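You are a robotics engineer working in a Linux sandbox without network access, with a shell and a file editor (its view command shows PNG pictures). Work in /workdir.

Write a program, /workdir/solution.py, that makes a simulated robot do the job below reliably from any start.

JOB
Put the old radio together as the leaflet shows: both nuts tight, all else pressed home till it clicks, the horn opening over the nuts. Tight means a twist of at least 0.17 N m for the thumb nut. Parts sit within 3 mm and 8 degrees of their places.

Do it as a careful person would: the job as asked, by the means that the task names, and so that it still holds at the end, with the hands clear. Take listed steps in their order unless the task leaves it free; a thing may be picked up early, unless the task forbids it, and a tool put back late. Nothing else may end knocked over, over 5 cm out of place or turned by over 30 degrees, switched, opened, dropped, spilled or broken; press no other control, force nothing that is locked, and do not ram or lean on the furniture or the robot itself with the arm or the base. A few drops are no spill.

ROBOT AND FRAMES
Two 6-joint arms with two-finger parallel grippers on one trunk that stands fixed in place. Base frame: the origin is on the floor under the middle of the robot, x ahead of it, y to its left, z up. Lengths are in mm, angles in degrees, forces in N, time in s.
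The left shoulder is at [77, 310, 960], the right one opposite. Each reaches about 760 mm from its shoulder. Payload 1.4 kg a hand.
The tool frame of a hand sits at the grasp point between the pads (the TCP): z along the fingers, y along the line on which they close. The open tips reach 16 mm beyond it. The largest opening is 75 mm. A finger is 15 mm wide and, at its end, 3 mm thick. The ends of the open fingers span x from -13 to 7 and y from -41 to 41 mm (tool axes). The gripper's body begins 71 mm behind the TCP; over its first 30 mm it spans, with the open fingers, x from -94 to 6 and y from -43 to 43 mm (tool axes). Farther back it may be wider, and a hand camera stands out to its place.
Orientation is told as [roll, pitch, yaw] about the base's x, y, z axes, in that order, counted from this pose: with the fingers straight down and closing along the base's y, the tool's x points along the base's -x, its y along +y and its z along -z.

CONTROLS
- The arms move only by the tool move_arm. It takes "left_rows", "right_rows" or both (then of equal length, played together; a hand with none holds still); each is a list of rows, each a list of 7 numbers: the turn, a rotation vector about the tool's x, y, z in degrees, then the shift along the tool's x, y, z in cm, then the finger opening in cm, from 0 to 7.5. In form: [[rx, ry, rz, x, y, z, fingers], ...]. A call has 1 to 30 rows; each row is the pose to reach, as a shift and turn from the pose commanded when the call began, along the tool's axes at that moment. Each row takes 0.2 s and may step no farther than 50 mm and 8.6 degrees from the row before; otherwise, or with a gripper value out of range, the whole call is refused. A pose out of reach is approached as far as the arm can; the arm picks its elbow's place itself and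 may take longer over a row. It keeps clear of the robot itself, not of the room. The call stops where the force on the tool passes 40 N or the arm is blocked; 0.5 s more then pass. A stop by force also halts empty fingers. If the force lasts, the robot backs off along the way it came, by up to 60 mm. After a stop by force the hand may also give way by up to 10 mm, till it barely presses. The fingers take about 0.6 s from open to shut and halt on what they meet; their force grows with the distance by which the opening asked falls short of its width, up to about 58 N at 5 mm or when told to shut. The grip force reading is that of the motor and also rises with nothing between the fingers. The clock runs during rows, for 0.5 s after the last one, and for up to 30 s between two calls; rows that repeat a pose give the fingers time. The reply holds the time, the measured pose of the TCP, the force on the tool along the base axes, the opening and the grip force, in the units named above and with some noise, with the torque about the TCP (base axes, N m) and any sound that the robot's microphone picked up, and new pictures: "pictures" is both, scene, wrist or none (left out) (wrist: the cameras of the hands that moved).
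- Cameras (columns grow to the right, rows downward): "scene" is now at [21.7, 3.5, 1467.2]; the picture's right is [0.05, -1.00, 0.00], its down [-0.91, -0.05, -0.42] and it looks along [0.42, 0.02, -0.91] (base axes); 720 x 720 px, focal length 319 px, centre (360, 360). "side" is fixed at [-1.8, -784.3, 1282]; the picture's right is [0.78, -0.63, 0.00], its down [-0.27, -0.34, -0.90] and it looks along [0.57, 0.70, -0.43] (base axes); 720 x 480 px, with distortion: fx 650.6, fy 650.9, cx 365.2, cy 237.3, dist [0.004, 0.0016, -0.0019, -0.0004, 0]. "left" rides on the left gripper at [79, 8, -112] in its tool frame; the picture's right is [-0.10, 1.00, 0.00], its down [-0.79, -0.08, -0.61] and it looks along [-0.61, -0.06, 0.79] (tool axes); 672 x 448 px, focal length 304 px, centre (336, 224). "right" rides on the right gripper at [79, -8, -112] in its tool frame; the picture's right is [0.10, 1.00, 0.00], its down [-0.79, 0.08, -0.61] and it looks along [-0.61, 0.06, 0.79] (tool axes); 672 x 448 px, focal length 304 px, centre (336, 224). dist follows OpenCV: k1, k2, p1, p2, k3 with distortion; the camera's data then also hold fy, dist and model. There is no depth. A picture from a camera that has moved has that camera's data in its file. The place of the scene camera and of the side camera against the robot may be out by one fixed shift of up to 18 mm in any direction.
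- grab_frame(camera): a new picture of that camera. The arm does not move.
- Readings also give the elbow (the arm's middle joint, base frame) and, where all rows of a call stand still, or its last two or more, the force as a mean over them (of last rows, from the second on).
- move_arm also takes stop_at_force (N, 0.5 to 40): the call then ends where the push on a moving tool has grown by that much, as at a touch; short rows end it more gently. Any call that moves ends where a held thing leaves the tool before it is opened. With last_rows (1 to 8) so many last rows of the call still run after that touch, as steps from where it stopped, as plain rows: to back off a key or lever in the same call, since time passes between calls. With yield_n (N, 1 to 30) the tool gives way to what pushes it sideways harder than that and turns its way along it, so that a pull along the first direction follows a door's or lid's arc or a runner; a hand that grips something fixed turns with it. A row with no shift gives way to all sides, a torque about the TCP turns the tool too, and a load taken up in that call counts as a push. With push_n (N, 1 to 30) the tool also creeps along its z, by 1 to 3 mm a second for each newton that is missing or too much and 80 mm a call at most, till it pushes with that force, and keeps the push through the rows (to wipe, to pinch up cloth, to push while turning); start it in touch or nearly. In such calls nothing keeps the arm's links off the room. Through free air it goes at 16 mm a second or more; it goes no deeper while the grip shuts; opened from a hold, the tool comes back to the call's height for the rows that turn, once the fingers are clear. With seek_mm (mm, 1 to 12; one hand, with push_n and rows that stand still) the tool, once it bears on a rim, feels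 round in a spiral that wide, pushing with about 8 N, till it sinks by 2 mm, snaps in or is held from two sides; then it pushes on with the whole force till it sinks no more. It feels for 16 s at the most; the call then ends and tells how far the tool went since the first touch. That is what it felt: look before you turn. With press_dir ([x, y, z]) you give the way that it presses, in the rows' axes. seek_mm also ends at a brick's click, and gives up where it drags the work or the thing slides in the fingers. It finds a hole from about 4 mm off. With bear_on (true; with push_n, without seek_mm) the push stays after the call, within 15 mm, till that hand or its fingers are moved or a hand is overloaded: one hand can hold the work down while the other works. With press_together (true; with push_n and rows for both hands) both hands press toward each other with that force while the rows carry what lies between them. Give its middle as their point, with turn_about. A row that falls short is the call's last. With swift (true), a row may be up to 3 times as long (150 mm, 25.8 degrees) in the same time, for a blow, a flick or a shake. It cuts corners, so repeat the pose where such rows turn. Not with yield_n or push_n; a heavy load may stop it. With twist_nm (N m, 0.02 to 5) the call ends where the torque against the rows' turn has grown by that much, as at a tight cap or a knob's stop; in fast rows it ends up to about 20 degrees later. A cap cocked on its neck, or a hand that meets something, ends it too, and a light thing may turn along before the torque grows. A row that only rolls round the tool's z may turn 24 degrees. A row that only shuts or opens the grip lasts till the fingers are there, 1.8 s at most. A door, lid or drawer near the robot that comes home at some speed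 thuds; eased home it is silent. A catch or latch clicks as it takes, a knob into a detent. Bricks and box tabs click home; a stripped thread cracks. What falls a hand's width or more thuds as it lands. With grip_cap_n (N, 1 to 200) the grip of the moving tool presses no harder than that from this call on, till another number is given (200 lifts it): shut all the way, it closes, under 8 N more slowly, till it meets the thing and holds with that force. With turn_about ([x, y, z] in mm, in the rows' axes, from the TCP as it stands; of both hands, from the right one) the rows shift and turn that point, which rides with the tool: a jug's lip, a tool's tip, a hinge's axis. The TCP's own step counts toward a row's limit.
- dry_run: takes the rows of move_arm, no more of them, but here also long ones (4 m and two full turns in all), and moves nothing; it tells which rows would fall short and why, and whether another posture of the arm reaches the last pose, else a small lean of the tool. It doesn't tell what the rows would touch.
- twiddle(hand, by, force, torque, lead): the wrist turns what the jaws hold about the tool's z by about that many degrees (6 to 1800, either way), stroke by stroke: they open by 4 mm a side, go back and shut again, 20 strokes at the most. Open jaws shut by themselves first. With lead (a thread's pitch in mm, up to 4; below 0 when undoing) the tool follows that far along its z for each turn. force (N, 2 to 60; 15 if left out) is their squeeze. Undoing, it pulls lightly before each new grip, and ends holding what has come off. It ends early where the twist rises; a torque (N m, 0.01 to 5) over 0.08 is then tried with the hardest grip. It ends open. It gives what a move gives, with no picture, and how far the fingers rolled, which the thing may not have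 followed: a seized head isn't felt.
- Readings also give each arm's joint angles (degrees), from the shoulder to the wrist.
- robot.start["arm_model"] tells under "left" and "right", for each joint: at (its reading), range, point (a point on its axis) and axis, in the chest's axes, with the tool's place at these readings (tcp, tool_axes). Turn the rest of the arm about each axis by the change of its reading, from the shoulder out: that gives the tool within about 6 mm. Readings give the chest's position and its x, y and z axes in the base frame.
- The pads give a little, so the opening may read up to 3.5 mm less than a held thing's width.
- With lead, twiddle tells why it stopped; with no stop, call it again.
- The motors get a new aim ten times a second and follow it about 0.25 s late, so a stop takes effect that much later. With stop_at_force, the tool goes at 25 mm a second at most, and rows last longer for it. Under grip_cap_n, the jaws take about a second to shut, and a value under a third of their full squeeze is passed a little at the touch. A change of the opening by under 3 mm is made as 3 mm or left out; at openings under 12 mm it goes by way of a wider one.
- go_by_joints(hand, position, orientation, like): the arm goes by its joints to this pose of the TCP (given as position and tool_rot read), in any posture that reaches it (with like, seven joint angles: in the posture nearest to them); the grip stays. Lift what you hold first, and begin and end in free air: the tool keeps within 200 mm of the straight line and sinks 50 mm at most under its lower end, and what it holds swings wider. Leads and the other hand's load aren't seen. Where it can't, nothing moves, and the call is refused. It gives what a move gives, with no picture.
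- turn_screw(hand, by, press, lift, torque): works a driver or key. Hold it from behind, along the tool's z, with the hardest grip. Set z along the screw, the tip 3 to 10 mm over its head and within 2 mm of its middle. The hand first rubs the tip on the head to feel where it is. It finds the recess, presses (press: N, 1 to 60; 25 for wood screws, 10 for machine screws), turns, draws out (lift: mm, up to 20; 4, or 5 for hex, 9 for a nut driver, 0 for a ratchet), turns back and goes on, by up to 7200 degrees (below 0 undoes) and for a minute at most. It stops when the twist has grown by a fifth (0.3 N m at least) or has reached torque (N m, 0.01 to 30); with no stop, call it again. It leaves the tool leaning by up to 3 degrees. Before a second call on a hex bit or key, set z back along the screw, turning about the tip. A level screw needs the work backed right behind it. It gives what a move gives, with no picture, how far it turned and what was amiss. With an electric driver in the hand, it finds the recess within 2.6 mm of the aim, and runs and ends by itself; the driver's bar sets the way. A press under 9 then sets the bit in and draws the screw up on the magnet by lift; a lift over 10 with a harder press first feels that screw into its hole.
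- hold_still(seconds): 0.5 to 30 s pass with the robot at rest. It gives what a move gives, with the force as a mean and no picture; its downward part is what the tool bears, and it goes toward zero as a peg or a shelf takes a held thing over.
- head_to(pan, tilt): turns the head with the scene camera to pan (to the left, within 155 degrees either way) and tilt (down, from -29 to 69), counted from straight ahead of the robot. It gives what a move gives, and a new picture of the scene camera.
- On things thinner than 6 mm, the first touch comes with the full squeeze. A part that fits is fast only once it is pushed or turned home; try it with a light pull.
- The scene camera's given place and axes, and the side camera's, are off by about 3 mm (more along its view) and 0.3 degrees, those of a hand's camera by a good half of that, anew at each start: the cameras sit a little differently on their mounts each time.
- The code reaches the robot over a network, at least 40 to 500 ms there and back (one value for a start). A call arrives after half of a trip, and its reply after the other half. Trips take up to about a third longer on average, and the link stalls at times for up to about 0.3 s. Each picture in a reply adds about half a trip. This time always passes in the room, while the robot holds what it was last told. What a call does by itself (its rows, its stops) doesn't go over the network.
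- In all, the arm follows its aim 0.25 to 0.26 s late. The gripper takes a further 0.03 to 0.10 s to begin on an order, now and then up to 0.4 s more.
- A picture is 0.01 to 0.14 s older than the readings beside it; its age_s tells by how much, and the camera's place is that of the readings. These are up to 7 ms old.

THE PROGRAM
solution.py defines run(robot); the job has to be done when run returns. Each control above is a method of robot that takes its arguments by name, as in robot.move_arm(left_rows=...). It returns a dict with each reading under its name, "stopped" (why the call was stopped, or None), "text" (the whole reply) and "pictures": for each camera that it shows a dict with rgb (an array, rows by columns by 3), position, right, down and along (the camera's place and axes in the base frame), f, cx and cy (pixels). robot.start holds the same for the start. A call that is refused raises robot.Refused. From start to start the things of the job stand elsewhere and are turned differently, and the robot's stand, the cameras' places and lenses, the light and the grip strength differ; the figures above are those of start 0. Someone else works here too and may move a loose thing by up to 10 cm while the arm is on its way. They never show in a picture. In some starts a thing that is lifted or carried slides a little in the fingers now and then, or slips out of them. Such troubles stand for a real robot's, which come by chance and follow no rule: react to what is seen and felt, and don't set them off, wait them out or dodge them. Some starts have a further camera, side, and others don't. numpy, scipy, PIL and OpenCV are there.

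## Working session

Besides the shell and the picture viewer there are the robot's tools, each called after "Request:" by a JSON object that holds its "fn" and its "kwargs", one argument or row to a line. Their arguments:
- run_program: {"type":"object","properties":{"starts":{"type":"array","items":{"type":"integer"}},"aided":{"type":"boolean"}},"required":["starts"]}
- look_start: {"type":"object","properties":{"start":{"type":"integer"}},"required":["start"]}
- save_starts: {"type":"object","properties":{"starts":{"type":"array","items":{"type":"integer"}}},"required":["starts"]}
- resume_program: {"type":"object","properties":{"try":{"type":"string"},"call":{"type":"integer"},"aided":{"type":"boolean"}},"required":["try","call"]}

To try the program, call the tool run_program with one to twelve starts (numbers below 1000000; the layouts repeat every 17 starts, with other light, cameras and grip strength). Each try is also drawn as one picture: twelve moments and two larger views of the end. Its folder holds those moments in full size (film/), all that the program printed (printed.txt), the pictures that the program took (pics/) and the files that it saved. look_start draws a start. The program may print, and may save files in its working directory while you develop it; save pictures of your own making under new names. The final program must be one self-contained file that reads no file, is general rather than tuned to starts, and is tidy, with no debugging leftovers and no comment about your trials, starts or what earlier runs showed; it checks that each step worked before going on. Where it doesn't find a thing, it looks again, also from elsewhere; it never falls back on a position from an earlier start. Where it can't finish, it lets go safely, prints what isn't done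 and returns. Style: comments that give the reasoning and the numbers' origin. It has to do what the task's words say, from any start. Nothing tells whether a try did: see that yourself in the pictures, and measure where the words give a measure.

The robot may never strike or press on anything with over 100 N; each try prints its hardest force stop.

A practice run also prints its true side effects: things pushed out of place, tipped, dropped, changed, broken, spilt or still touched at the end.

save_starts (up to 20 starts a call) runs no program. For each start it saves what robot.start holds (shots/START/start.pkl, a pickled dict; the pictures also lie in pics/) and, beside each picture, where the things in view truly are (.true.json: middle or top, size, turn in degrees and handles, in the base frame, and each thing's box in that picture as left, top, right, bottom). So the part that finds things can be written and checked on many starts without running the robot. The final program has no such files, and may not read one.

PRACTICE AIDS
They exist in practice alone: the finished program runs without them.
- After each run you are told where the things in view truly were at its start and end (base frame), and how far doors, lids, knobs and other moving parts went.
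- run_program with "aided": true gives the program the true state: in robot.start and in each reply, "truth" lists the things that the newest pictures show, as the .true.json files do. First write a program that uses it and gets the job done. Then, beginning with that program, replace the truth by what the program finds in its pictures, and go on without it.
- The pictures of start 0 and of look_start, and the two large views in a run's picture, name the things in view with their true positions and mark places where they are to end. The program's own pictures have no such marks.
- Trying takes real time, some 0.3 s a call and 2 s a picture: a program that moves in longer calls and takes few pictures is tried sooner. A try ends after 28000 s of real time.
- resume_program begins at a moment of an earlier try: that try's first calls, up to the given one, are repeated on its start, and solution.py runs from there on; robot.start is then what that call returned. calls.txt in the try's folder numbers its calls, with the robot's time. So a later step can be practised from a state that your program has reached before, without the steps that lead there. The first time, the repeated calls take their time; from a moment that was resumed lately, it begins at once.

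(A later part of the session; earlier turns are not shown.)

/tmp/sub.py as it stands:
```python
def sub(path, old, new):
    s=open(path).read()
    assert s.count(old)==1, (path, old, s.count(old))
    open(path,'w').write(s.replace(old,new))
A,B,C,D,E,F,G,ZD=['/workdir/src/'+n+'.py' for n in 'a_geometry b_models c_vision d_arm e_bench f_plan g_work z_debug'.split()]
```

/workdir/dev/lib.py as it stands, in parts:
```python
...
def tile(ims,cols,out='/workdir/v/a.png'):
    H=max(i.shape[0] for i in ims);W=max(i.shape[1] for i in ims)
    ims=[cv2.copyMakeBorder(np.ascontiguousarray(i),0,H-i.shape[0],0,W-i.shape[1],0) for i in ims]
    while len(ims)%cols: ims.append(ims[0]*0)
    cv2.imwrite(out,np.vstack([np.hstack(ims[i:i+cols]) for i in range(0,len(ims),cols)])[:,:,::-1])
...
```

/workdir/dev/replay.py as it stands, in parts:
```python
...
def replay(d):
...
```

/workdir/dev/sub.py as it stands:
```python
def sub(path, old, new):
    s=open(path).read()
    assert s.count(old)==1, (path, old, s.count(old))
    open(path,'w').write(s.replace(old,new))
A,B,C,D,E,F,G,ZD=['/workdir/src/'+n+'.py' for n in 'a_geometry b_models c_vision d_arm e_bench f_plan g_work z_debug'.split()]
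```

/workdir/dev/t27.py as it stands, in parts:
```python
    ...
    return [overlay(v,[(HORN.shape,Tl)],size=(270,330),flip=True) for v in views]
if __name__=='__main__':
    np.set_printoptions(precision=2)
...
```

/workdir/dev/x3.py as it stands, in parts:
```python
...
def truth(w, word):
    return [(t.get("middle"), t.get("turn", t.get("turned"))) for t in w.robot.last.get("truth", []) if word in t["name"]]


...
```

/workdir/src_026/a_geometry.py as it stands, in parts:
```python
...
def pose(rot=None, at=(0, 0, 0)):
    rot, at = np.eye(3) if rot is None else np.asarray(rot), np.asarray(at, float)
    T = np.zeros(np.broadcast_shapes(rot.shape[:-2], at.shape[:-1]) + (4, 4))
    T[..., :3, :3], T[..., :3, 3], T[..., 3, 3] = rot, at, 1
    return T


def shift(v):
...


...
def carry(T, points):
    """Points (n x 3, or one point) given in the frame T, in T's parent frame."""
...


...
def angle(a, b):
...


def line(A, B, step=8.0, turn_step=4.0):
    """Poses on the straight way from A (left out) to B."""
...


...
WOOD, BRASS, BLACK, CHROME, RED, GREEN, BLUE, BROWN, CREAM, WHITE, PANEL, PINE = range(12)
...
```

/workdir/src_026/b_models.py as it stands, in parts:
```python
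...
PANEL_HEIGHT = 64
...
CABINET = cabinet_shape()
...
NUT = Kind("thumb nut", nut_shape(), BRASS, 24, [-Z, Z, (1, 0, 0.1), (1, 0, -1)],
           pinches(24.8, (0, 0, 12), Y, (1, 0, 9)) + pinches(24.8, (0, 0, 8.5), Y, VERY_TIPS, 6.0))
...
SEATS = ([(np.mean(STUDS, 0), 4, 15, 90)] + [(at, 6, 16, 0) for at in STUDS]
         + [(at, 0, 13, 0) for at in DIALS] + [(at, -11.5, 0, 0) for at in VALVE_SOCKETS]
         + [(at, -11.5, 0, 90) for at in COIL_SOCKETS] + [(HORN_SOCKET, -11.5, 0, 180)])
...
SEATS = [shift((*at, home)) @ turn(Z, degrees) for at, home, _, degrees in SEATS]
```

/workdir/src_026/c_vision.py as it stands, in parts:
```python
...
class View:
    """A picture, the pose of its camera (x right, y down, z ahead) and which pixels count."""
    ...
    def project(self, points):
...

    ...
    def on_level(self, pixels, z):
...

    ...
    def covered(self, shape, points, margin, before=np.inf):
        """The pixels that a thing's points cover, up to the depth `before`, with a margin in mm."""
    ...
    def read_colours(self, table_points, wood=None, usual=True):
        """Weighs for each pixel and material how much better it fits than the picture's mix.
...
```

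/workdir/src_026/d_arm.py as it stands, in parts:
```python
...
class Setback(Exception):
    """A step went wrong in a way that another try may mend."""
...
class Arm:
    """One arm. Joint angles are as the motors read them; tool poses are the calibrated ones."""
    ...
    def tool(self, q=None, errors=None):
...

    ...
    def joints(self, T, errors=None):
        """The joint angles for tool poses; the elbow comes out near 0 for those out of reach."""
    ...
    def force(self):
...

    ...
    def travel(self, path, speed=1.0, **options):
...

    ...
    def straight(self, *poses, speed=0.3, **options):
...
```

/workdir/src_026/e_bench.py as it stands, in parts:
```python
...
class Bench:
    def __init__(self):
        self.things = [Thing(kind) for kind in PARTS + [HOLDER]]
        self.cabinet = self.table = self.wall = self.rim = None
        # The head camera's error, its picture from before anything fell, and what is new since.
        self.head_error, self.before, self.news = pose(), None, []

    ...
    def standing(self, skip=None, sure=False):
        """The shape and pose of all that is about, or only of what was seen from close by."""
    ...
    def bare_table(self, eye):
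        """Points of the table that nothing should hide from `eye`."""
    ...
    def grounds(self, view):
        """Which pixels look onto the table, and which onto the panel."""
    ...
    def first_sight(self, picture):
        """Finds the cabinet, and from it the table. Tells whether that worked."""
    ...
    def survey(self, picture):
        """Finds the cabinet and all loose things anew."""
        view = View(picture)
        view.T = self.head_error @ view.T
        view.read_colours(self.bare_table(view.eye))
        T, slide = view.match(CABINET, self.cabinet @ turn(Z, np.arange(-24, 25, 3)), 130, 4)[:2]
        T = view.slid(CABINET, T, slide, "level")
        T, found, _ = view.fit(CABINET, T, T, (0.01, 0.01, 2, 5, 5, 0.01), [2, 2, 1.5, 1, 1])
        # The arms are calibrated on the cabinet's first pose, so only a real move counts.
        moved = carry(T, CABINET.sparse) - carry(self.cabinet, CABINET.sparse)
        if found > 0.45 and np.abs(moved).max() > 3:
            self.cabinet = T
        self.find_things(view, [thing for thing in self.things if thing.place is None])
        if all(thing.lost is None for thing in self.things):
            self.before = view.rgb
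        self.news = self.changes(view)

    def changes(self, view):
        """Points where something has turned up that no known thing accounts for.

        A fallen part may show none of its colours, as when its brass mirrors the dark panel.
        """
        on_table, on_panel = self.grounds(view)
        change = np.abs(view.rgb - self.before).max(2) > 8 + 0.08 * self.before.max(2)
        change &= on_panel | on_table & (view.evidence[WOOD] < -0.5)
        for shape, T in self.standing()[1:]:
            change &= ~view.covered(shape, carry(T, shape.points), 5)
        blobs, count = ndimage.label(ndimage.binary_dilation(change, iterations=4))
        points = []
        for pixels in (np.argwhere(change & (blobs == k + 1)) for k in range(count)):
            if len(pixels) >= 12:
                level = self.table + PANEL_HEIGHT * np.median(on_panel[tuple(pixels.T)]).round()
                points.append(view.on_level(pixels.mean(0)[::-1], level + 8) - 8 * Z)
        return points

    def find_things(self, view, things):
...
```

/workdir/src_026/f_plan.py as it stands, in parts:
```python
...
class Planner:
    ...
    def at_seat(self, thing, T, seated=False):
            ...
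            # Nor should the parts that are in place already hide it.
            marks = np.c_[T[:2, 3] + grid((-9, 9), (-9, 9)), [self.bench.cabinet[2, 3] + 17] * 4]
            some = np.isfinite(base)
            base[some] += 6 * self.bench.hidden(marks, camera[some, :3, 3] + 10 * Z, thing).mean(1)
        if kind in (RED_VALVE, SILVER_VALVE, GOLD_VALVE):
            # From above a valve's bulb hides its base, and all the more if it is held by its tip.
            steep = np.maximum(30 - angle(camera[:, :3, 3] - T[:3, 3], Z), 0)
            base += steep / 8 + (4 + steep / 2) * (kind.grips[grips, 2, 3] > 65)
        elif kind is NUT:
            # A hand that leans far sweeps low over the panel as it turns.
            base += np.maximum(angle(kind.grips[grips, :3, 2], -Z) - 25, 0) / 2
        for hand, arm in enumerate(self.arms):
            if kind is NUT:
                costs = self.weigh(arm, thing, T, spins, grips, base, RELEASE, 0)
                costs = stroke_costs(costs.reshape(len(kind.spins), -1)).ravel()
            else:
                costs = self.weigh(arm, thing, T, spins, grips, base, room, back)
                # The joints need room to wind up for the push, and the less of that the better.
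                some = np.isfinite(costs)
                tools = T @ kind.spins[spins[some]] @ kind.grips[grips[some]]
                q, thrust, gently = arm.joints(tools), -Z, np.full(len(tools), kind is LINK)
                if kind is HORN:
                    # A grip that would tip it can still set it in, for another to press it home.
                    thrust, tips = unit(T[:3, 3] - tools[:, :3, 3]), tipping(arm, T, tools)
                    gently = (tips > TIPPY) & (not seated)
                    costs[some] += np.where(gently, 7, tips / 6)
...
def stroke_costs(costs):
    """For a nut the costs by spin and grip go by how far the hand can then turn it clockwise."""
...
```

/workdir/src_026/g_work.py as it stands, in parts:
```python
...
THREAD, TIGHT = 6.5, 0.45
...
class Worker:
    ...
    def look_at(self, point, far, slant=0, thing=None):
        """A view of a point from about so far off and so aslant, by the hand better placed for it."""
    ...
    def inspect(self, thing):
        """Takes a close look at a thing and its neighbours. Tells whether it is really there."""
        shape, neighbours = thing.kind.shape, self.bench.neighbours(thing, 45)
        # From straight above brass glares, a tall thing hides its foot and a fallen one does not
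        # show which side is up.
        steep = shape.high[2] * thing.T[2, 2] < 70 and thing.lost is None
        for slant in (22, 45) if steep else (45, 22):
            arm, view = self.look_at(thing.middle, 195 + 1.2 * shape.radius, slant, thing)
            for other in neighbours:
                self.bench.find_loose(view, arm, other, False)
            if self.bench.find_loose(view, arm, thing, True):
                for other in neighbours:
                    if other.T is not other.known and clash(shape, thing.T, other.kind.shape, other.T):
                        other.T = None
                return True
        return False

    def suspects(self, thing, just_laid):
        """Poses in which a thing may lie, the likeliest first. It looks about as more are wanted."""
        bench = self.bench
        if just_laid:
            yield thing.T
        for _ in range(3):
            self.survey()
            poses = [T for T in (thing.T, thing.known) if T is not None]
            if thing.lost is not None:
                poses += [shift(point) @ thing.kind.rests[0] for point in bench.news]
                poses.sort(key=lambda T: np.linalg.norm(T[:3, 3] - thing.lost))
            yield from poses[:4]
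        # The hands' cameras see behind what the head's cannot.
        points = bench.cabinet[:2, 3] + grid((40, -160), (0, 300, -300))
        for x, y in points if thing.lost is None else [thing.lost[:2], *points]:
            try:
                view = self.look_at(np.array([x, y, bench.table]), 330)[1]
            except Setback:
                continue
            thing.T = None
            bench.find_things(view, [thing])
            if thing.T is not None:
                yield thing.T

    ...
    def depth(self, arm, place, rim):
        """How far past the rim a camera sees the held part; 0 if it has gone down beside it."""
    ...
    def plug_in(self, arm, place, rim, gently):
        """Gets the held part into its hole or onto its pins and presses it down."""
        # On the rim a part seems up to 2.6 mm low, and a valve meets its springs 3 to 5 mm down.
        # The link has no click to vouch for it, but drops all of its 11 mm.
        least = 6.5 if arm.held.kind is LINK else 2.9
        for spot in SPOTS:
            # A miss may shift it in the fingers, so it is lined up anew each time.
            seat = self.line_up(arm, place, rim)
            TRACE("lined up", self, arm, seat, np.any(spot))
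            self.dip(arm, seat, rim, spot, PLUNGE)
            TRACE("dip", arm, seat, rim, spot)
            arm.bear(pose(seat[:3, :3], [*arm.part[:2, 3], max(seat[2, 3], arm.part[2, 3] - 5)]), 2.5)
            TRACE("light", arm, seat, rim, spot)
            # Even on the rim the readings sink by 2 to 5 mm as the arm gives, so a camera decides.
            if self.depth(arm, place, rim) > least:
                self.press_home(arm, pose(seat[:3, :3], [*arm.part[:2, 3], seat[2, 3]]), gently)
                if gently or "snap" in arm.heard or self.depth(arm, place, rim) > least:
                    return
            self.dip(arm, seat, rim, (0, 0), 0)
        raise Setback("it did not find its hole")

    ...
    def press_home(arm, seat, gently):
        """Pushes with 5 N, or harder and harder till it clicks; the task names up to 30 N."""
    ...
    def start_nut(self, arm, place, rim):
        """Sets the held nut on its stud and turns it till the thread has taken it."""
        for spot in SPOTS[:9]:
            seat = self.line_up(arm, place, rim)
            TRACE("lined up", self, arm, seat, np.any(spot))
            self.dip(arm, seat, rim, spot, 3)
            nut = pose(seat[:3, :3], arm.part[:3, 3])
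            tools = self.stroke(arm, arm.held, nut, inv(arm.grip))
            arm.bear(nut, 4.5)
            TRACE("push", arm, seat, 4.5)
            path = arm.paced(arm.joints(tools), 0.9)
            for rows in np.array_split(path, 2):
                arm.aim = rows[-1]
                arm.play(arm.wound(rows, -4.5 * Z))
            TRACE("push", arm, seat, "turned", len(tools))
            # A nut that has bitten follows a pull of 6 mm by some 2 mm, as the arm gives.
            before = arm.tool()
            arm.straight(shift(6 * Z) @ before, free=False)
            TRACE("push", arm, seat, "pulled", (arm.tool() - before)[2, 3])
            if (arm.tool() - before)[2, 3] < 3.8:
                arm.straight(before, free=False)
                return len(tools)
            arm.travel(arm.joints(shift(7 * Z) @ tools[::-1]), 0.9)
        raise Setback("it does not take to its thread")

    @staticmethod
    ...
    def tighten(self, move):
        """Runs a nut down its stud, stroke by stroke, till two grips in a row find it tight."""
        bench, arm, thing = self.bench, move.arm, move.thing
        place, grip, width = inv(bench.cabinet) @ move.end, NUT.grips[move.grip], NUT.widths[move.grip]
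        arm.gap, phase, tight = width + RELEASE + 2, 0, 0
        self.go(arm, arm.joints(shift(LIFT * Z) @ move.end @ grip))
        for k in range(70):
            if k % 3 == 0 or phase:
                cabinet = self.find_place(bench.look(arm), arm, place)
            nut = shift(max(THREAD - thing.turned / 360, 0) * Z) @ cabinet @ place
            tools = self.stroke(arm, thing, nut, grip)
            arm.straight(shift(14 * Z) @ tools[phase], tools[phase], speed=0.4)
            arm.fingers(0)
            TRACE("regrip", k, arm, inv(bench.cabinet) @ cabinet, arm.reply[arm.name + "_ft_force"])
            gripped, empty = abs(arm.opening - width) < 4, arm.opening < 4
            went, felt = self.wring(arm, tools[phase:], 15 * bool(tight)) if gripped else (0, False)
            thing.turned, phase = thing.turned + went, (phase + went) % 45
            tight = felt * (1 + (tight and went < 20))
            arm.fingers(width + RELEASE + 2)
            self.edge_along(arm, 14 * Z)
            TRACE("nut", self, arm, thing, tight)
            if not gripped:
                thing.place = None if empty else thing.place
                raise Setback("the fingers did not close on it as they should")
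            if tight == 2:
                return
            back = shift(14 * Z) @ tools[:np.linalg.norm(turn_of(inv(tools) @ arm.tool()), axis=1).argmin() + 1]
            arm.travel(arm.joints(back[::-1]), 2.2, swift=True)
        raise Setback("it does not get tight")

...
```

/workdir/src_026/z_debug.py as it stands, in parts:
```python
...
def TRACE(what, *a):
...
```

```bash
cd /workdir; for d in runs/01[6-9]_* runs/02*; do [ -f $d/log.txt ] && grep -H "held thing left" $d/log.txt | sed -E 's/log.txt: *([0-9.]+) +call ([0-9]+) STOPPED stopped in row ([0-9]+).*/ t=\1 call \2 row \3/' ; done | head -50; echo; for d in runs/02[3-6]_*; do grep "tight 2" $d/log.txt | awk '{printf "%s ", $4}'; done; echo; cat dev/lib.py | head -70; ls shots | tr '\n' ' '
```

```text
runs/016_start0/ t=793.5 call 213 row 21
runs/016_start0/ t=840.5 call 233 row 8
runs/016_start0/ t=939.9 call 275 row 9
runs/016_start0/ t=1238.7 call 402 row 21
runs/016_start0/ t=1292.2 call 435 row 8
runs/016_start0/ t=1578.9 call 569 row 21
runs/016_start0/ t=1659.5 call 610 row 21
runs/016_start5/ t=1435.2 call 419 row 20
runs/016_start8/ t=189.4 call 45 row 28
runs/016_start8/ t=241.8 call 66 row 4
runs/016_start8/ t=822.3 call 242 row 17
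runs/016_start8/ t=887.9 call 271 row 16
runs/016_start8/ t=956.9 call 304 row 16
runs/016_start8/ t=1023.2 call 336 row 16
runs/016_start8/ t=1092.7 call 368 row 16
runs/016_start8/ t=1160.0 call 401 row 15
runs/016_start8/ t=1211.8 call 428 row 13
runs/016_start8/ t=1267.1 call 460 row 10
runs/019_start37/ t=2564.5 call 835 row 5
runs/021_start35/ t=284.1 call 100 row 20
runs/021_start39/ t=277.3 call 108 row 5
runs/023_start47/ t=940.8 call 403 row 5
runs/023_start47/ t=1390.8 call 576 row 7
runs/023_start47/ t=1703.0 call 714 row 13
runs/023_start47/ t=1809.1 call 766 row 5
runs/025_start49/ t=1798.8 call 665 row 3
runs/026_start50/ t=1678.6 call 468 row 5
runs/026_start51/ t=2703.3 call 659 row 6
runs/026_start51/ t=2802.3 call 687 row 28
runs/026_start52/ t=216.3 call 66 row 6
runs/026_start62/ t=1188.3 call 358 row 6

2203 2313 2225 2191 2311 2183 2253 2197 2231 2201 2248 2299 2191 2198 2295 2205 2202 2229 2177 2201 2204 2208 2200 2185 2198 2263 2177 2369 2187 2244 2263 2246 2202 2200 2220 
import sys,glob,pickle,time,os
sys.path.insert(0,'/workdir/dev')
def TRACE(*a): pass
for _f in sorted(glob.glob('/workdir/src/[a-y]_*.py')): exec(compile(open(_f).read(),_f,'exec'))
np.set_printoptions(precision=2,suppress=True,linewidth=170)
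def loadlog(d):
    L=pickle.load(open(d+'/log.pkl','rb'))
    for e in L:
        for c,p in e['pics'].items(): p['path']=d+'/'+p['file']
    return L
def withrgb(p): return dict(p,rgb=cv2.imread(p['path'])[:,:,::-1].copy())
def tile(ims,cols,out='/workdir/v/a.png'):
    H=max(i.shape[0] for i in ims);W=max(i.shape[1] for i in ims)
    ims=[cv2.copyMakeBorder(np.ascontiguousarray(i),0,H-i.shape[0],0,W-i.shape[1],0) for i in ims]
    while len(ims)%cols: ims.append(ims[0]*0)
    cv2.imwrite(out,np.vstack([np.hstack(ims[i:i+cols]) for i in range(0,len(ims),cols)])[:,:,::-1])
def overlay(view,items,pad=12,size=(400,300),flip=False,rgb=None):
    im=np.clip(view.rgb,0,255).astype(np.uint8) if rgb is None else rgb
    im=im.copy();im[view.free==0]=im[view.free==0]*.75+(0,0,30)
    U=[view.project(carry(T,s.edges(carry(inv(T),view.eye))[0]))[0] for s,T in items];uv=np.vstack(U)
    lo=np.clip(uv.min(0)-pad,0,np.array(im.shape[1::-1])-20).astype(int);hi=np.maximum(uv.max(0)+pad,lo+20).astype(int);im=im[lo[1]:hi[1],lo[0]:hi[0]]
    k=min(size[0]/im.shape[1],size[1]/im.shape[0]);im=cv2.resize(im,None,fx=k,fy=k,interpolation=cv2.INTER_CUBIC)
    for a in np.round((uv-lo+.5)*k-.5).astype(int):
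        if 0<=a[0]<im.shape[1] and 0<=a[1]<im.shape[0]: im[a[1]:a[1]+1+(k>3),a[0]:a[0]+1+(k>3)]=(0,255,255)
    return im[::-1,::-1] if flip else im
def scenes():
    for d in sorted(glob.glob('/workdir/runs/00[467]_*')):
        L=loadlog(d)
        if len(L)>3: yield d,withrgb(L[3]['pics']['scene']),L[0]['truth']
KINDS=PARTS+[HOLDER]
def truth_poses(truth):
    """cabinet pose and the part poses (in the order of KINDS) from a full truth list"""
    c=truth[0];cab=shift(np.array(c['centre'])+[0,0,25])@turn(Z,c['yaw']+90);out=[]
    assert len(truth)==14
    for k,t in zip(KINDS,truth[1:]):
        n=t['name'];y=t['yaw'];tilt=t['tilt']
        R={'brass link':turn(Z,y),'radio valve':turn(Z,y+90)@turn(X,-tilt),'tuning coil':turn(Z,y)@turn(Y,tilt),'speaker horn':turn(Z,y-90)@turn(Y,tilt),'coil holder':turn(Z,y+90)}.get(n,pose())
        out.append(shift(t['centre'])@R@shift(-k.shape.middle))
    return cab,out
0 1 10 11 12 13 14 15 16 2 3 4 5 6 7 8 9 
```

```bash
cd /workdir; head -5 dev/t[1-8].py | cut -c1-160; ls runs/026_start54 runs/026_start54/pics | head -40; cat dev/t9.py
```

```text
==> dev/t1.py <==
exec(open('/workdir/dev/lib.py').read())
ims=[]
for d,p,truth in scenes():
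    t0=time.time();v=View(p);w=v.read_colours(grid(range(330,650,15),range(-450,450,15),[740]))
    t1=time.time()

==> dev/t2.py <==
exec(open('/workdir/dev/lib.py').read())
class R: pass
out=[]
for d,cab in(('runs/004_start10',(535,10,804)),('runs/004_start15',(535,60,804))):
  L=loadlog(d);r=R();r.start=L[0];A={h:Arm(r,h) for h in('left','right')}

==> dev/t3.py <==
exec(open('/workdir/dev/lib.py').read())
O=[o for o in pickle.load(open('dev/cab2.pkl','rb')) if o['sup']>.78]
print(len(O))
class R: start=None
A={h:Arm(R,h) for h in('left','right')}

==> dev/t4.py <==
exec(open('/workdir/dev/lib.py').read())
O=[o for o in pickle.load(open('dev/cab2.pkl','rb')) if o['sup']>.78]
class R: start=None
A={h:Arm(R,h) for h in('left','right')}
keys=sorted(set((o['d'],o['h']) for o in O))

==> dev/t5.py <==
exec(open('/workdir/dev/lib.py').read())
O=[o for o in pickle.load(open('dev/cab2.pkl','rb')) if o['sup']<.76]
print([(o['e']['pics'][o['h']]['file'],round(o['sup'],2)) for o in O])
tile([O[i]['im'] for i in (0,4,5,7,9,10,11,12)if i<len(O)],3)

==> dev/t6.py <==
import os;os.environ['OMP_NUM_THREADS']='1';os.environ['OPENBLAS_NUM_THREADS']='1'
exec(open('/workdir/dev/lib.py').read());from par import pmap
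cv2.setNumThreads(0)
DEBUG=[]
NAME={'link':'brass link','thumb nut':'thumb nut','horn':'speaker horn','coil holder':'coil holder'}

==> dev/t7.py <==
exec(open('/workdir/dev/lib.py').read())
ims=[];S={c:[] for c in range(12)}
def collect(v,shape,T,tag,er=1):
    px,col=v.cover(shape,T,1);ok=v.at(v.free,px)>0;px,col=px[ok],col[ok]
    for c in set(col):

==> dev/t8.py <==
import pickle,numpy as np
np.set_printoptions(precision=2,suppress=True,linewidth=170)
S=pickle.load(open('dev/colours.pkl','rb'))
names='WOOD, BRASS, BLACK, CHROME, RED, GREEN, BLUE, BROWN, CREAM, WHITE, PANEL, PINE'.split(', ')
rng=np.random.default_rng(0)
runs/026_start54:
calls.txt
film
film.png
log.txt
looks
o
pics
printed.txt
replies.txt
solution.py
state_done0.pkl
state_done1.pkl
state_done10.pkl
state_done11.pkl
state_done3.pkl
state_done4.pkl
state_done5.pkl
state_done6.pkl
state_done7.pkl
state_done8.pkl
state_done9.pkl
state_lined0.pkl
state_lined1.pkl
state_lined10.pkl
state_lined11.pkl
state_lined3.pkl
state_lined4.pkl
state_lined5.pkl
state_lined6.pkl
state_lined7.pkl
state_lined8.pkl
state_lined9.pkl
state_ready.pkl

runs/026_start54/pics:
000_left.json
000_left.png
000_right.json
000_right.png
import os;os.environ['OMP_NUM_THREADS']='1';os.environ['OPENBLAS_NUM_THREADS']='1'
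exec(open('/workdir/dev/lib.py').read());exec(open('/workdir/dev/replay.py').read());from par import pmap
LAST=[]
def TRACE(*a): LAST[:]=a
print({k.name:len(k.grips) for k in PARTS})
B=pickle.load(open('dev/benches.pkl','rb'));TR={d:t for d,p,t in scenes()}
def tilt(T): return angle(T[:3,2],-Z)*(1 if T[2,0]<0 else -1)
ONLY=[int(x) for x in os.environ.get('ONLY','').split()]
def one(d):
    b=Bench();b.cabinet,b.table,b.wall,b.rim,Ts=B[d];b.wall-=10
    cab,TT=truth_poses(TR[d]);off=b.cabinet@inv(cab)
    for th,T,T2 in zip(b.things,Ts,TT): th.T=T if th.kind not in (HOLDER,) else off@T2
    arms=[Arm(_R,'left'),Arm(_R,'right')]
    for a in arms: a.errors[8]=b.table-740
    P=Planner(b,arms);s=d[-8:]+' cab %s\n'%b.cabinet[:2,3]
    for n,(th,seat) in enumerate(zip(b.things,SEATS)):
        if not ONLY or n in ONLY:
          s+='  %-12s'%th.kind.name
          for k in range(5):
            t0=time.time();m=None
            for o in P.hindrances(th): m=m or P.next_move(o,0,th)
            m=m or P.next_move(th,0);dt=time.time()-t0
            if m is None:
                s+=' NONE take %.1f fit %.1f'%(P.on_table(th,th.T).costs.min(),P.at_seat(th,b.cabinet@seat).costs.min());break
            G=m.thing.kind.grips[m.grip]
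            s+=' [%s%s w%.0f %+.0f>%+.0f c%.1f(%.1f,%.1f)%s %.0fs]'%('' if m.thing is th else m.thing.kind.name+' ',m.arm.name[0].upper(),m.thing.kind.widths[m.grip],tilt(m.start@G),tilt(m.end@G),*LAST[4:7],' STAND' if not m.final and m.end[2,2]>.9 and m.thing.kind.shape.high[2]>50 else '',dt)
            m.thing.T=m.end
            if m.final and th.kind is HORN: s+=' g%d d%.0f'%(m.grip,tipping(m.arm,m.end,m.end@G))
            if m.final and th.kind is HORN and tipping(m.arm,m.end,m.end@G)>TIPPY:
                th.T=None;th.place=seat;m=P.seated_move(th,0);s+=' then %s g%d z%.0f %+.0f c%.1f'%(m.arm.name[0],m.grip,th.kind.grips[m.grip][2,3],tilt(m.end@th.kind.grips[m.grip]),LAST[4]) if m else ' then NONE';break
            if m.final: break
          s+='\n'
        th.T=None;th.place=seat
    print(s,end='',flush=True)
pmap(one,[d for d in B if len(sys.argv)==1 or d[-2:] in sys.argv[1:]])
```

```bash
cd /workdir; cat dev/t6.py | cut -c1-260; ls runs/026_start54/pics | grep scene | head; cat dev/looks.py; cat dev/par.py
```

```text
import os;os.environ['OMP_NUM_THREADS']='1';os.environ['OPENBLAS_NUM_THREADS']='1'
exec(open('/workdir/dev/lib.py').read());from par import pmap
cv2.setNumThreads(0)
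DEBUG=[]
NAME={'link':'brass link','thumb nut':'thumb nut','horn':'speaker horn','coil holder':'coil holder'}
def tname(k): return NAME.get(k.name) or {'knob':'radio knob','valve':'radio valve','coil':'tuning coil'}[k.name.split()[1]]
def one(a):
    d,p,truth=a
    t0=time.time();b=Bench();ok=b.first_sight(p);t1=time.time();b.survey(p);t2=time.time()
    off=b.cabinet[:3,3]-truth[0]['centre']-[0,0,25];s=''
    for th in b.things:
        if th.T is None: s+=' NONE:'+th.kind.name;continue
        c=carry(th.T,th.kind.shape.middle)-off;e=min((c-t['centre'] for t in truth if t['name']==tname(th.kind)),key=np.linalg.norm)
        if np.linalg.norm(e)>6: s+=' %s%s'%(th.kind.name,e.round())
    before=[t.T for t in b.things]
    print(d[-8:],ok,'%.1f %.1f'%(t1-t0,t2-t1),s,flush=True)
    if len(sys.argv)>1:
        for x in DEBUG: print('  %s %s %.1f sc %.0f sh %.2f f %.2f'%x)
    v=View(p);v.T=b.head_error@v.T
    return d,(b.cabinet,b.table,b.wall,b.rim,before),overlay(v,b.standing(),size=(800,330) if len(sys.argv)==1 else (1600,700),rgb=p['rgb'],pad=12 if len(sys.argv)==1 else 60)
R=pmap(one,[a for a in scenes() if len(sys.argv)==1 or a[0][-2:] in sys.argv[1:]])
ims=[r[2] for r in R]
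if len(sys.argv)==1:
    pickle.dump({r[0]:r[1] for r in R},open('dev/benches.pkl','wb'));tile(ims[:8],2);tile(ims[8:],2,'v/b.png')
else: tile(ims,1)
000_scene.json
000_scene.png
004_scene.json
004_scene.png
047_scene.json
047_scene.png
089_scene.json
089_scene.png
256_scene.json
256_scene.png
"""saved hand looks -> bench, arm, view"""
exec(open('/workdir/dev/lib.py').read())
class _R: start={h+k:v for h in('left','right') for k,v in(('_tool_rot',[0,0,0]),('_position',[300,0,1000]))}
def load_look(path,look=True):
    S=pickle.load(open(path,'rb'));b=Bench();vars(b).update(S['bench'])
    for t,(T,place) in zip(b.things,S['things']): t.T,t.place=T,place
    a=Arm(_R,S['hand']);s=S['arms'][0];vars(a).update(s,held=None if s['held'] is None else b.things[s['held']]);a.reply=S['reply']
    p=dict(S['picture'],rgb=cv2.imdecode(S['picture']['rgb'],1)[:,:,::-1].copy());a.picture=lambda:p
    return b,a,(b.look(a) if look else View(p,a.camera(a.q))),S['truth']
import multiprocessing as _mp
def pmap(f,L):
    with _mp.get_context('fork').Pool(2) as p: return p.map(f,L,1)
```

```bash
cd /workdir; cat runs/026_start54/pics/$(ls runs/026_start54/pics | grep scene.json | sed -n 2p); ls -d runs/*/ | wc -l; for d in runs/02*; do echo -n "$(ls $d/pics | grep -c scene.png) "; done; ls runs/026_start54/pics | grep true | head -3; df -h /workdir | tail -1
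```

```text
{"position": [34.9, 0.1, 1479.2], "right": [0.0014, -1.0, 0.0], "down": [-0.8304, -0.0012, -0.5571], "along": [0.5571, 0.0008, -0.8304], "f": 314.5, "cx": 360.0, "cy": 360.0, "age_s": 0.036}83
6 5 5 5 12 6 8 7 4 4 4 4 16 16 18 20 16 18 16 17 16 16 17 19 16 17 18 126 20 27 15 18 /dev/vda        252G  9.1G   73G  12% /
```

```bash
cd /workdir; sed -i 's/^    p=pic(fs\[1\]);truth=TR\[int(re.search(r.start(\\d+).,d)\[1\])%17\]/    p=pic(fs[1]);truth=TR.get(int(re.search(r"start(\\d+)",d)[1])%17)\n    if truth is None: return/' dev/t46.py; cat > dev/t47.py <<'EOF'
exec(open('/workdir/dev/t46.py').read().replace("if __name__=='__main__'","if 0"))
ims=[]
for d,name in (('runs/026_start54','thumb nut'),('runs/024_start57','radio knob')):
    p=pic(sorted(glob.glob(d+'/pics/*_scene.png'))[1]);truth=TR[int(d[-2:])%17]
    b=Bench();b.first_sight(p);v=View(p);v.T=b.head_error@v.T;v.read_colours(b.bare_table(v.eye))
    on_table,on_panel=b.grounds(v);v.read_colours(b.bare_table(v.eye),v.wood,on_table)
    off=b.cabinet[:3,3]-truth[0]['centre']-[0,0,25]
    for t in truth:
        if t['name']==name:
            u,w=v.project(np.array(t['centre'])+off)[0].round().astype(int)
            print(d,t['centre'],'wood',v.wood,'tone',v.tone[w-2:w+2,u-2:u+2].reshape(-1,3).mean(0),'ev',v.evidence[:,w-3:w+3,u-3:u+3].mean((1,2)).round(1))
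            ims.append(cv2.resize(p['rgb'][w-20:w+20,u-20:u+20],None,fx=8,fy=8,interpolation=cv2.INTER_NEAREST))
tile(ims,4)
EOF
python dev/t47.py; grep -n "^WOOD\|range(12)" src/a_geometry.py
```

```text
runs/026_start54 [381.0, -201.0, 748.0] wood [0.1  0.29 5.42] tone [-0.1  -0.12 -0.05] ev [-1.3 -0.7 -1.  -0.5 -1.  -1.7 -1.9  0.4  1.9 -1.7 -1.4 -0.7]
runs/026_start54 [452.0, -355.0, 748.0] wood [0.1  0.29 5.42] tone [ 0.02  0.43 -0.23] ev [-1.6  2.9 -1.2 -1.6 -1.4 -1.6 -1.7 -0.8 -1.7 -1.7 -1.7 -1.6]
runs/024_start57 [431.0, -282.0, 751.0] wood [0.03 0.16 5.31] tone [ 0.03  0.05 -0.32] ev [-0.5 -0.1 -0.5 -1.1 -0.6 -1.6 -1.7  0.4 -1.5 -1.8 -1.7 -1.3]
runs/024_start57 [406.0, -421.0, 751.0] wood [0.03 0.16 5.31] tone [-0.03 -0.01 -0.05] ev [-0.1 -0.4 -1.3 -0.9 -1.6 -1.8 -1.9 -1.  -0.3 -1.9 -1.9 -0.3]
97:WOOD, BRASS, BLACK, CHROME, RED, GREEN, BLUE, BROWN, CREAM, WHITE, PANEL, PINE = range(12)
```

View /workdir/v/a.png

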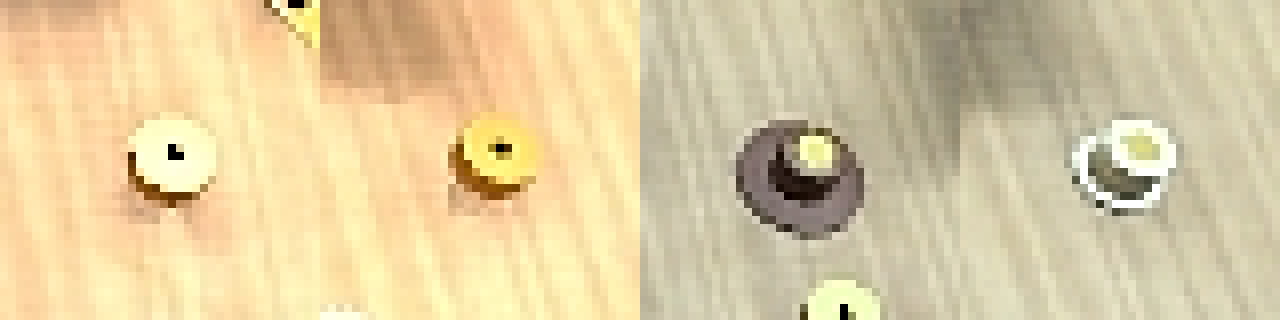

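```bash
cd /workdir; cat > /tmp/e1.py <<'EOF'
exec(open('/workdir/dev/sub.py').read())
sub(E, '''        if all(thing.lost is None for thing in self.things):
            self.before = view.rgb
        self.news = self.changes(view)

    def changes(self, view):
        """Points where something has turned up that no known thing accounts for.

        A fallen part may show none of its colours, as when its brass mirrors the dark panel.
        """
        on_table, on_panel = self.grounds(view)
        change = np.abs(view.rgb - self.before).max(2) > 8 + 0.08 * self.before.max(2)
        change &= on_panel | on_table & (view.evidence[WOOD] < -0.5)
        for shape, T in self.standing()[1:]:
            change &= ~view.covered(shape, carry(T, shape.points), 5)
        blobs, count = ndimage.label(ndimage.binary_dilation(change, iterations=4))
        points = []
        for pixels in (np.argwhere(change & (blobs == k + 1)) for k in range(count)):
            if len(pixels) >= 12:
                level = self.table + PANEL_HEIGHT * np.median(on_panel[tuple(pixels.T)]).round()
                points.append(view.on_level(pixels.mean(0)[::-1], level + 8) - 8 * Z)
        return points
''', '''        self.strays = self.find_strays(view)

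    def find_strays(self, view):
        """Points where something lies that no known thing accounts for, the largest first.

        A part may show none of its colours, as when its brass glares or mirrors the dark panel.
        """
        on_table, on_panel = self.grounds(view)
        odd = on_table & (view.evidence[WOOD] < -0.5)
        if all(thing.lost is None for thing in self.things):
            self.before = view.rgb
            odd = ndimage.binary_opening(odd & ~view.covered(CABINET, carry(self.cabinet, CABINET.points), 8),
                                         np.ones((3, 3)))
        else:
            # What has fallen was not there before, which tells it from the panel as well.
            odd = (odd | on_panel) & (np.abs(view.rgb - self.before).max(2) > 8 + 0.08 * self.before.max(2))
        for shape, T in self.standing()[1:]:
            odd &= ~view.covered(shape, carry(T, shape.points), 5)
        blobs, count = ndimage.label(ndimage.binary_dilation(odd, iterations=4))
        points = []
        for pixels in sorted((np.argwhere(odd & (blobs == k + 1)) for k in range(count)), key=len, reverse=True):
            if len(pixels) >= 12:
                level = self.table + PANEL_HEIGHT * np.median(on_panel[tuple(pixels.T)]).round()
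                points.append(view.on_level(pixels.mean(0)[::-1], level + 8) - 8 * Z)
                TRACE("stray", len(pixels), points[-1])
        return points
''')
sub(E, '''        # The head camera's error, its picture from before anything fell, and what is new since.
        self.head_error, self.before, self.news = pose(), None, []''','''        # The head camera's error, its picture from before anything fell, and what it cannot name.
        self.head_error, self.before, self.strays = pose(), None, []''')
EOF
python /tmp/e1.py; cat >> dev/t46.py <<'EOF'
EOF
sed -i 's/^cv2.setNumThreads(0)/cv2.setNumThreads(0)\nST=[]\ndef TRACE(w,*a):\n    if w=="stray": ST.append((a[0],a[1][:2].round().astype(int).tolist()))/; s/t0=time.time();b=Bench()/ST.clear();t0=time.time();b=Bench()/' dev/t46.py; EXTRA=ST python dev/t46.py 'runs/02[4-6]_*' | cut -c1-220
```

```text
024_start55 7s  []
024_start56 7s  [(22, [325, -334]), (15, [310, 369]), (12, [331, -132])]
024_start57 7s  cream knob[-69. 473.   3.] []
024_start58 7s  []
025_start49 7s  [(45, [314, 71]), (12, [314, 132])]
025_start48 7s  []
025_start60 7s  [(431, [356, 575]), (127, [530, 587]), (45, [298, -100]), (16, [379, 508])]
025_start59 7s  [(19, [318, -233]), (18, [345, -308]), (15, [324, -32])]
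026_start50 7s  []
026_start51 8s  []
026_start52 6s  blue coil[ 14. -18. -10.] [(65, [531, 528]), (19, [606, 489])]
026_start53 7s  []
026_start54 8s  thumb nut[254. 460.   1.] [(645, [355, -361]), (242, [360, -470]), (149, [510, -326]), (110, [332, -245]), (90, [499, -497]), (68, [391, -212]), (65, [348, -12]), (54, [336, -190]), (44, [518, -567]), (37
026_start62 6s  []
026_start65 7s  [(181, [354, -265]), (87, [329, -192]), (60, [369, -167]), (38, [395, -302]), (18, [446, -221])]
026_start67 6s  []
```

```bash
cd /workdir; cat > /tmp/e1.py <<'EOF'
exec(open('/workdir/dev/sub.py').read())
sub(E, '''        odd = on_table & (view.evidence[WOOD] < -0.5)
        if all(thing.lost is None for thing in self.things):
            self.before = view.rgb
            odd = ndimage.binary_opening(odd & ~view.covered(CABINET, carry(self.cabinet, CABINET.points), 8),
                                         np.ones((3, 3)))
        else:
            # What has fallen was not there before, which tells it from the panel as well.
            odd = (odd | on_panel) & (np.abs(view.rgb - self.before).max(2) > 8 + 0.08 * self.before.max(2))
''', '''        if all(thing.lost is None for thing in self.things):
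            self.before = view.rgb
            # From one pixel to the next but one, grain and shadows change by less than a quarter.
            odd = ndimage.morphological_gradient(view.tone[..., 2], 3) > 0.25
            odd &= ndimage.binary_erosion(on_table, iterations=5)
            odd &= ~view.covered(CABINET, carry(self.cabinet, CABINET.points), 8)
        else:
            # What has fallen was not there before, which tells it from the panel as well.
            odd = np.abs(view.rgb - self.before).max(2) > 8 + 0.08 * self.before.max(2)
            odd &= on_panel | on_table & (view.evidence[WOOD] < -0.5)
''')
EOF
python /tmp/e1.py; EXTRA=ST python dev/t46.py 'runs/02[4-6]_*' | cut -c1-220
```

```text
024_start55 6s  [(26, [408, 80]), (17, [617, 212])]
024_start56 6s  [(43, [568, 300]), (42, [558, 159]), (39, [353, -88])]
024_start57 6s  cream knob[-69. 473.   3.] [(105, [408, -422]), (33, [381, 92]), (21, [599, 195])]
024_start58 6s  [(62, [534, -420]), (14, [410, 431])]
025_start49 7s  [(42, [359, 218]), (40, [417, -147]), (17, [441, 505])]
025_start48 7s  [(27, [580, 331]), (15, [481, -168]), (12, [502, -235]), (12, [340, 208])]
025_start60 6s  [(26, [306, 380]), (21, [318, 282]), (20, [307, -186]), (13, [307, -91])]
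025_start59 7s  [(146, [523, -428]), (56, [335, 133]), (23, [394, 437])]
026_start50 7s  [(23, [458, 447]), (15, [352, 97])]
026_start51 7s  [(149, [583, -325]), (47, [397, 37]), (27, [511, 366])]
026_start52 6s  blue coil[ 14. -18. -10.] [(49, [506, 237]), (29, [595, 376])]
026_start53 6s  [(167, [565, -414]), (17, [526, 404]), (13, [316, 208])]
026_start62 6s  [(125, [603, -282])]
026_start54 8s  thumb nut[254. 460.   1.] [(78, [381, -207]), (40, [380, 125])]
026_start65 7s  [(27, [584, 328]), (22, [351, 219]), (14, [503, -237]), (14, [467, 470])]
026_start67 6s  [(38, [462, 441]), (23, [586, 325]), (21, [550, 418])]
```

```bash
cd /workdir; cat > /tmp/e2.py <<'EOF'
exec(open('/workdir/dev/sub.py').read())
sub(G, '''            arm, view = self.look_at(thing.middle, 195 + 1.2 * shape.radius, slant, thing)
            for other in neighbours:
''', '''            try:
                arm, view = self.look_at(thing.middle, 195 + 1.2 * shape.radius, slant, thing)
            except Setback:
                continue
            for other in neighbours:
''')
sub(G, '''            poses = [T for T in (thing.T, thing.known) if T is not None]
            if thing.lost is not None:
                poses += [shift(point) @ thing.kind.rests[0] for point in bench.news]
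                poses.sort(key=lambda T: np.linalg.norm(T[:3, 3] - thing.lost))
            yield from poses[:4]
''', '''            poses = [T for T in (thing.T, thing.known) if T is not None]
            poses += [shift(point) @ rest for point in bench.strays]
            if thing.lost is not None:
                poses.sort(key=lambda T: np.linalg.norm(T[:3, 3] - thing.lost))
            yield from poses[:4]
        # The head camera may have taken it for another thing of about its size.
        for other in bench.things:
            alike = other.kind is not thing.kind and 0.6 < other.kind.shape.radius / thing.kind.shape.radius < 1.6
            if alike and other.T is not None and other.T is not other.known and not self.inspect(other):
                (x, y, _), other.T = other.middle, None
                yield shift((x, y, bench.table)) @ rest
''')
sub(G, '''        bench = self.bench
        if just_laid:
''', '''        bench, rest = self.bench, thing.kind.rests[0]
        if just_laid:
''')
sub(G, '''            # A nut that has bitten follows a pull of 6 mm by some 2 mm, as the arm gives.
            before = arm.tool()
            arm.straight(shift(6 * Z) @ before, free=False)
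            TRACE("push", arm, seat, "pulled", (arm.tool() - before)[2, 3])
            if (arm.tool() - before)[2, 3] < 3.8:
                arm.straight(before, free=False)
                return len(tools)
            arm.travel(arm.joints(shift(7 * Z) @ tools[::-1]), 0.9)
        raise Setback("it does not take to its thread")
''', '''            if self.holds_fast(arm):
                return len(tools)
            arm.travel(arm.joints(shift(10 * Z) @ tools[::-1]), 0.9)
        raise Setback("it does not take to its thread")

    @staticmethod
    def holds_fast(arm):
        """Tries the held part with a light pull. If that does not lift it, the hand goes back."""
        before = arm.tool()
        for pull in (6, 10):
            arm.travel(arm.joints(line(arm.tool(), shift(pull * Z) @ before, 4)), 0.3, free=False)
            TRACE("push", arm, before @ arm.grip, "pulled", (arm.tool() - before)[2, 3])
            # The arm gives by half of the way, or a little more. In free air 3 N read at the most.
            if (arm.tool() - before)[2, 3] < 0.6 * pull or arm.force[2] < -4:
                arm.travel(arm.joints(line(arm.tool(), before, 4)), 0.3, free=False)
                return True
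        return False
''')
sub(G, '''            if tight == 2:
                return
''', '''            # Before it has made its six turns, the torque more likely comes of a brushing finger.
            if tight >= (2 if thing.turned > 0.85 * 360 * THREAD else 5):
                return
''')
sub(G, '''            tight = felt * (1 + (tight and went < 20))
''', '''            tight = felt * (1 + tight * (went < 20))
''')
sub(G, '''            if self.depth(arm, place, rim) > least:
                self.press_home(''', '''            if self.depth(arm, place, rim) > least or "snap" in arm.heard:
                self.press_home(''')
sub(F, '''        elif kind is NUT:
            # A hand that leans far sweeps low over the panel as it turns.
            base += np.maximum(angle(kind.grips[grips, :3, 2], -Z) - 25, 0) / 2
''', '')
sub(F, '''                costs = stroke_costs(costs.reshape(len(kind.spins), -1)).ravel()
''', '''                costs = stroke_costs(costs.reshape(len(kind.spins), -1)).ravel()
                # A hand that leans far sweeps low over the panel as it turns, and feels badly.
                costs += np.maximum(angle(kind.grips[grips, :3, 2], -Z) - 22, 0) / 3
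''')
EOF
python /tmp/e2.py; ONLY="1 2" python dev/t9.py | cut -c1-200
```

```text
{'link': 120, 'thumb nut': 72, 'brown knob': 52, 'cream knob': 58, 'red valve': 87, 'silver valve': 87, 'gold valve': 87, 'green coil': 304, 'blue coil': 304, 'horn': 759}
_start10 cab [540.4    9.29]
  thumb nut    [R w25 +20>+20 c4.7(1.4,3.3) 1s]
  thumb nut    [R w25 +20>+20 c4.7(1.4,3.3) 0s]
_start15 cab [536.1   57.07]
  thumb nut    [R w25 +20>+20 c5.2(1.4,3.8) 1s]
  thumb nut    [R w25 +20>+20 c4.7(1.4,3.3) 0s]
_start17 cab [591.05 -35.87]
  thumb nut    [R w25 +20>+20 c5.3(1.5,3.8) 0s]
  thumb nut    [R w25 +20>+20 c4.7(1.4,3.3) 0s]
_start18 cab [528.07 -47.63]
  thumb nut    [R w25 +20>+20 c4.7(1.4,3.3) 0s]
  thumb nut    [R w25 +20>+20 c6.5(2.7,3.8) 0s]
_start19 cab [531.01  32.88]
  thumb nut    [L w25 +30>+30 c12.0(1.8,10.2) 0s]
  thumb nut    [R w25 -0>+0 c17.5(1.2,1.6) 0s] [L w25 +20>+20 c6.8(1.9,4.9) 0s]
_start21 cab [594.2  -94.19]
  thumb nut    [R w25 +20>+20 c4.7(1.4,3.3) 0s]
  thumb nut    [R w25 +20>+20 c4.7(1.4,3.3) 0s]
_start20 cab [531.27 -28.8 ]
  thumb nut    [R w25 +20>+20 c4.7(1.4,3.3) 0s]
  thumb nut    [R w25 -30>-30 c15.3(2.3,1.4) 1s] [R w25 +20>+20 c6.1(2.3,3.8) 0s]
_start22 cab [528.2  -90.87]
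  thumb nut    [R w25 +20>+20 c4.7(1.4,3.3) 0s]
  thumb nut    [R w25 +20>+20 c4.7(1.4,3.3) 0s]
_start23 cab [534.94 -38.12]
  thumb nut    [R w25 +20>+20 c4.7(1.4,3.3) 0s]
  thumb nut    [R w25 +20>+20 c5.2(1.4,3.8) 0s]
_start24 cab [585.67  23.21]
  thumb nut    [R w25 +20>+20 c9.6(1.4,8.2) 0s]
  thumb nut    [R w25 +30>+30 c9.7(2.5,7.2) 0s]
_start25 cab [542.67   3.96]
  thumb nut    [R w25 +20>+20 c4.7(1.4,3.3) 0s]
  thumb nut    [R w25 +20>+20 c4.7(1.4,3.3) 0s]
_start26 cab [526.69 -14.07]
  thumb nut    [R w25 +20>+20 c4.7(1.4,3.3) 0s]
  thumb nut    [R w25 +20>+20 c5.3(1.4,3.8) 0s]
_start28 cab [580.83  63.31]
  thumb nut    [L w25 +30>+30 c12.2(1.8,10.4) 0s]
  thumb nut    [R w25 +20>+20 c6.4(1.4,5.0) 0s]
_start31 cab [542.69  55.11]
  thumb nut    [R w25 +20>+20 c5.3(1.4,3.8) 0s]
  thumb nut    [R w25 +20>+20 c4.7(1.4,3.3) 0s]
_start33 cab [538.28  19.02]
  thumb nut    [R w25 +10>+10 c5.2(1.3,3.9) 0s]
  thumb nut    [R w25 -20>-20 c14.4(1.6,1.2) 1s] [R w25 +20>+20 c5.2(1.4,3.8) 0s]
_start29 cab [532.69 -84.48]
  thumb nut    [R w25 +20>+20 c4.7(1.4,3.3) 0s]
  thumb nut    [horn R w16 +40>-50 c31.7(0.9,1.0) STAND 2s] [R w25 +20>+20 c4.7(1.4,3.3) 0s]
```

```bash
cd /workdir; cat > dev/t48.py <<'EOF'
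exec(open('/workdir/dev/lib.py').read());exec(open('/workdir/dev/replay.py').read())
B=pickle.load(open('dev/benches.pkl','rb'))
OUT=[]
_sc=stroke_costs
def stroke_costs(costs):
    free, run = np.isfinite(costs), np.zeros(costs.shape)
    worst, going = np.where(free, costs, 0), free
    for steps in range(1, 13):
        going = going & np.roll(free, steps, 0)
        run, worst = run + going, np.where(going, np.maximum(worst, np.roll(costs, steps, 0)), worst)
    OUT.append((run,worst));return _sc(costs)
for d in B:
    if d[-2:] not in sys.argv[1:]: continue
    b=Bench();b.cabinet,b.table,b.wall,b.rim,Ts=B[d];b.wall-=10
    arms=[Arm(_R,'left'),Arm(_R,'right')]
    for a in arms: a.errors[8]=b.table-740
    P=Planner(b,arms);b.things[0].place=SEATS[0]
    for n in (1,2):
        OUT.clear();P.at_seat(b.things[n],b.cabinet@SEATS[n]);print(d[-8:],n,(b.cabinet@SEATS[n])[:2,3])
        for h,(run,worst) in zip('LR',OUT):
            s=''
            for g in range(12,23):
                s+=' %+3d:'%((18-g)*10)+'/'.join('%d(%.0f)'%(45*k,worst[:,g][run[:,g]>=3*k].min()) for k in (1,2,3,4) if (run[:,g]>=3*k).any())
            print('  ',h,s)
        b.things[n].place=SEATS[n]
EOF
python dev/t48.py 19 24 28 15
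```

```text
_start15 1 [493.82 -31.2 ]
   L  +60: +50:45(3)/90(6) +40:45(3)/90(5) +30:45(2)/90(5) +20:45(7) +10:  +0: -10: -20: -30: -40:
   R  +60: +50:45(6) +40:45(5) +30:45(3) +20:45(6)/90(6)/135(6) +10:  +0: -10: -20: -30: -40:
_start15 2 [493.64 -89.2 ]
   L  +60: +50:45(8) +40:45(5) +30: +20: +10:  +0: -10: -20: -30: -40:
   R  +60: +50:45(6)/90(6) +40:45(5)/90(5) +30:45(5)/90(5) +20:45(4)/90(6)/135(6)/180(6) +10:45(3)/90(4)  +0:45(3) -10: -20: -30: -40:
_start19 1 [575.3  120.16]
   L  +60: +50:45(6) +40:45(5) +30:45(5) +20:45(7) +10:  +0: -10: -20: -30: -40:
   R  +60: +50:45(8) +40: +30: +20: +10:  +0: -10: -20: -30: -40:
_start19 2 [576.8  178.14]
   L  +60: +50:45(7)/90(7) +40:45(4) +30:45(4) +20:45(6)/90(6) +10:  +0: -10: -20: -30: -40:
   R  +60: +50: +40: +30: +20: +10:  +0: -10: -20: -30: -40:
_start24 1 [545.22 -65.91]
   L  +60: +50:45(4)/90(6) +40:45(4) +30: +20: +10:  +0: -10: -20: -30: -40:
   R  +60: +50:45(6) +40:45(5) +30:45(3) +20:45(7) +10:  +0: -10: -20: -30: -40:
_start24 2 [ 546.23 -123.9 ]
   L  +60: +50: +40: +30: +20: +10:  +0: -10: -20: -30: -40:
   R  +60: +50:45(6)/90(6) +40:45(5)/90(5) +30:45(5)/90(5) +20:45(6)/90(6)/135(6) +10:  +0: -10: -20: -30: -40:
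_start28 1 [539.33 -25.33]
   L  +60: +50:45(3)/90(6) +40:45(4)/90(5) +30:45(6) +20: +10:  +0: -10: -20: -30: -40:
   R  +60: +50: +40:45(5) +30:45(6) +20: +10:  +0: -10: -20: -30: -40:
_start28 2 [539.66 -83.32]
   L  +60: +50: +40: +30: +20: +10:  +0: -10: -20: -30: -40:
   R  +60: +50:45(6)/90(6) +40:45(5)/90(5) +30:45(5)/90(5) +20:45(7)/90(7) +10:  +0: -10: -20: -30: -40:
```

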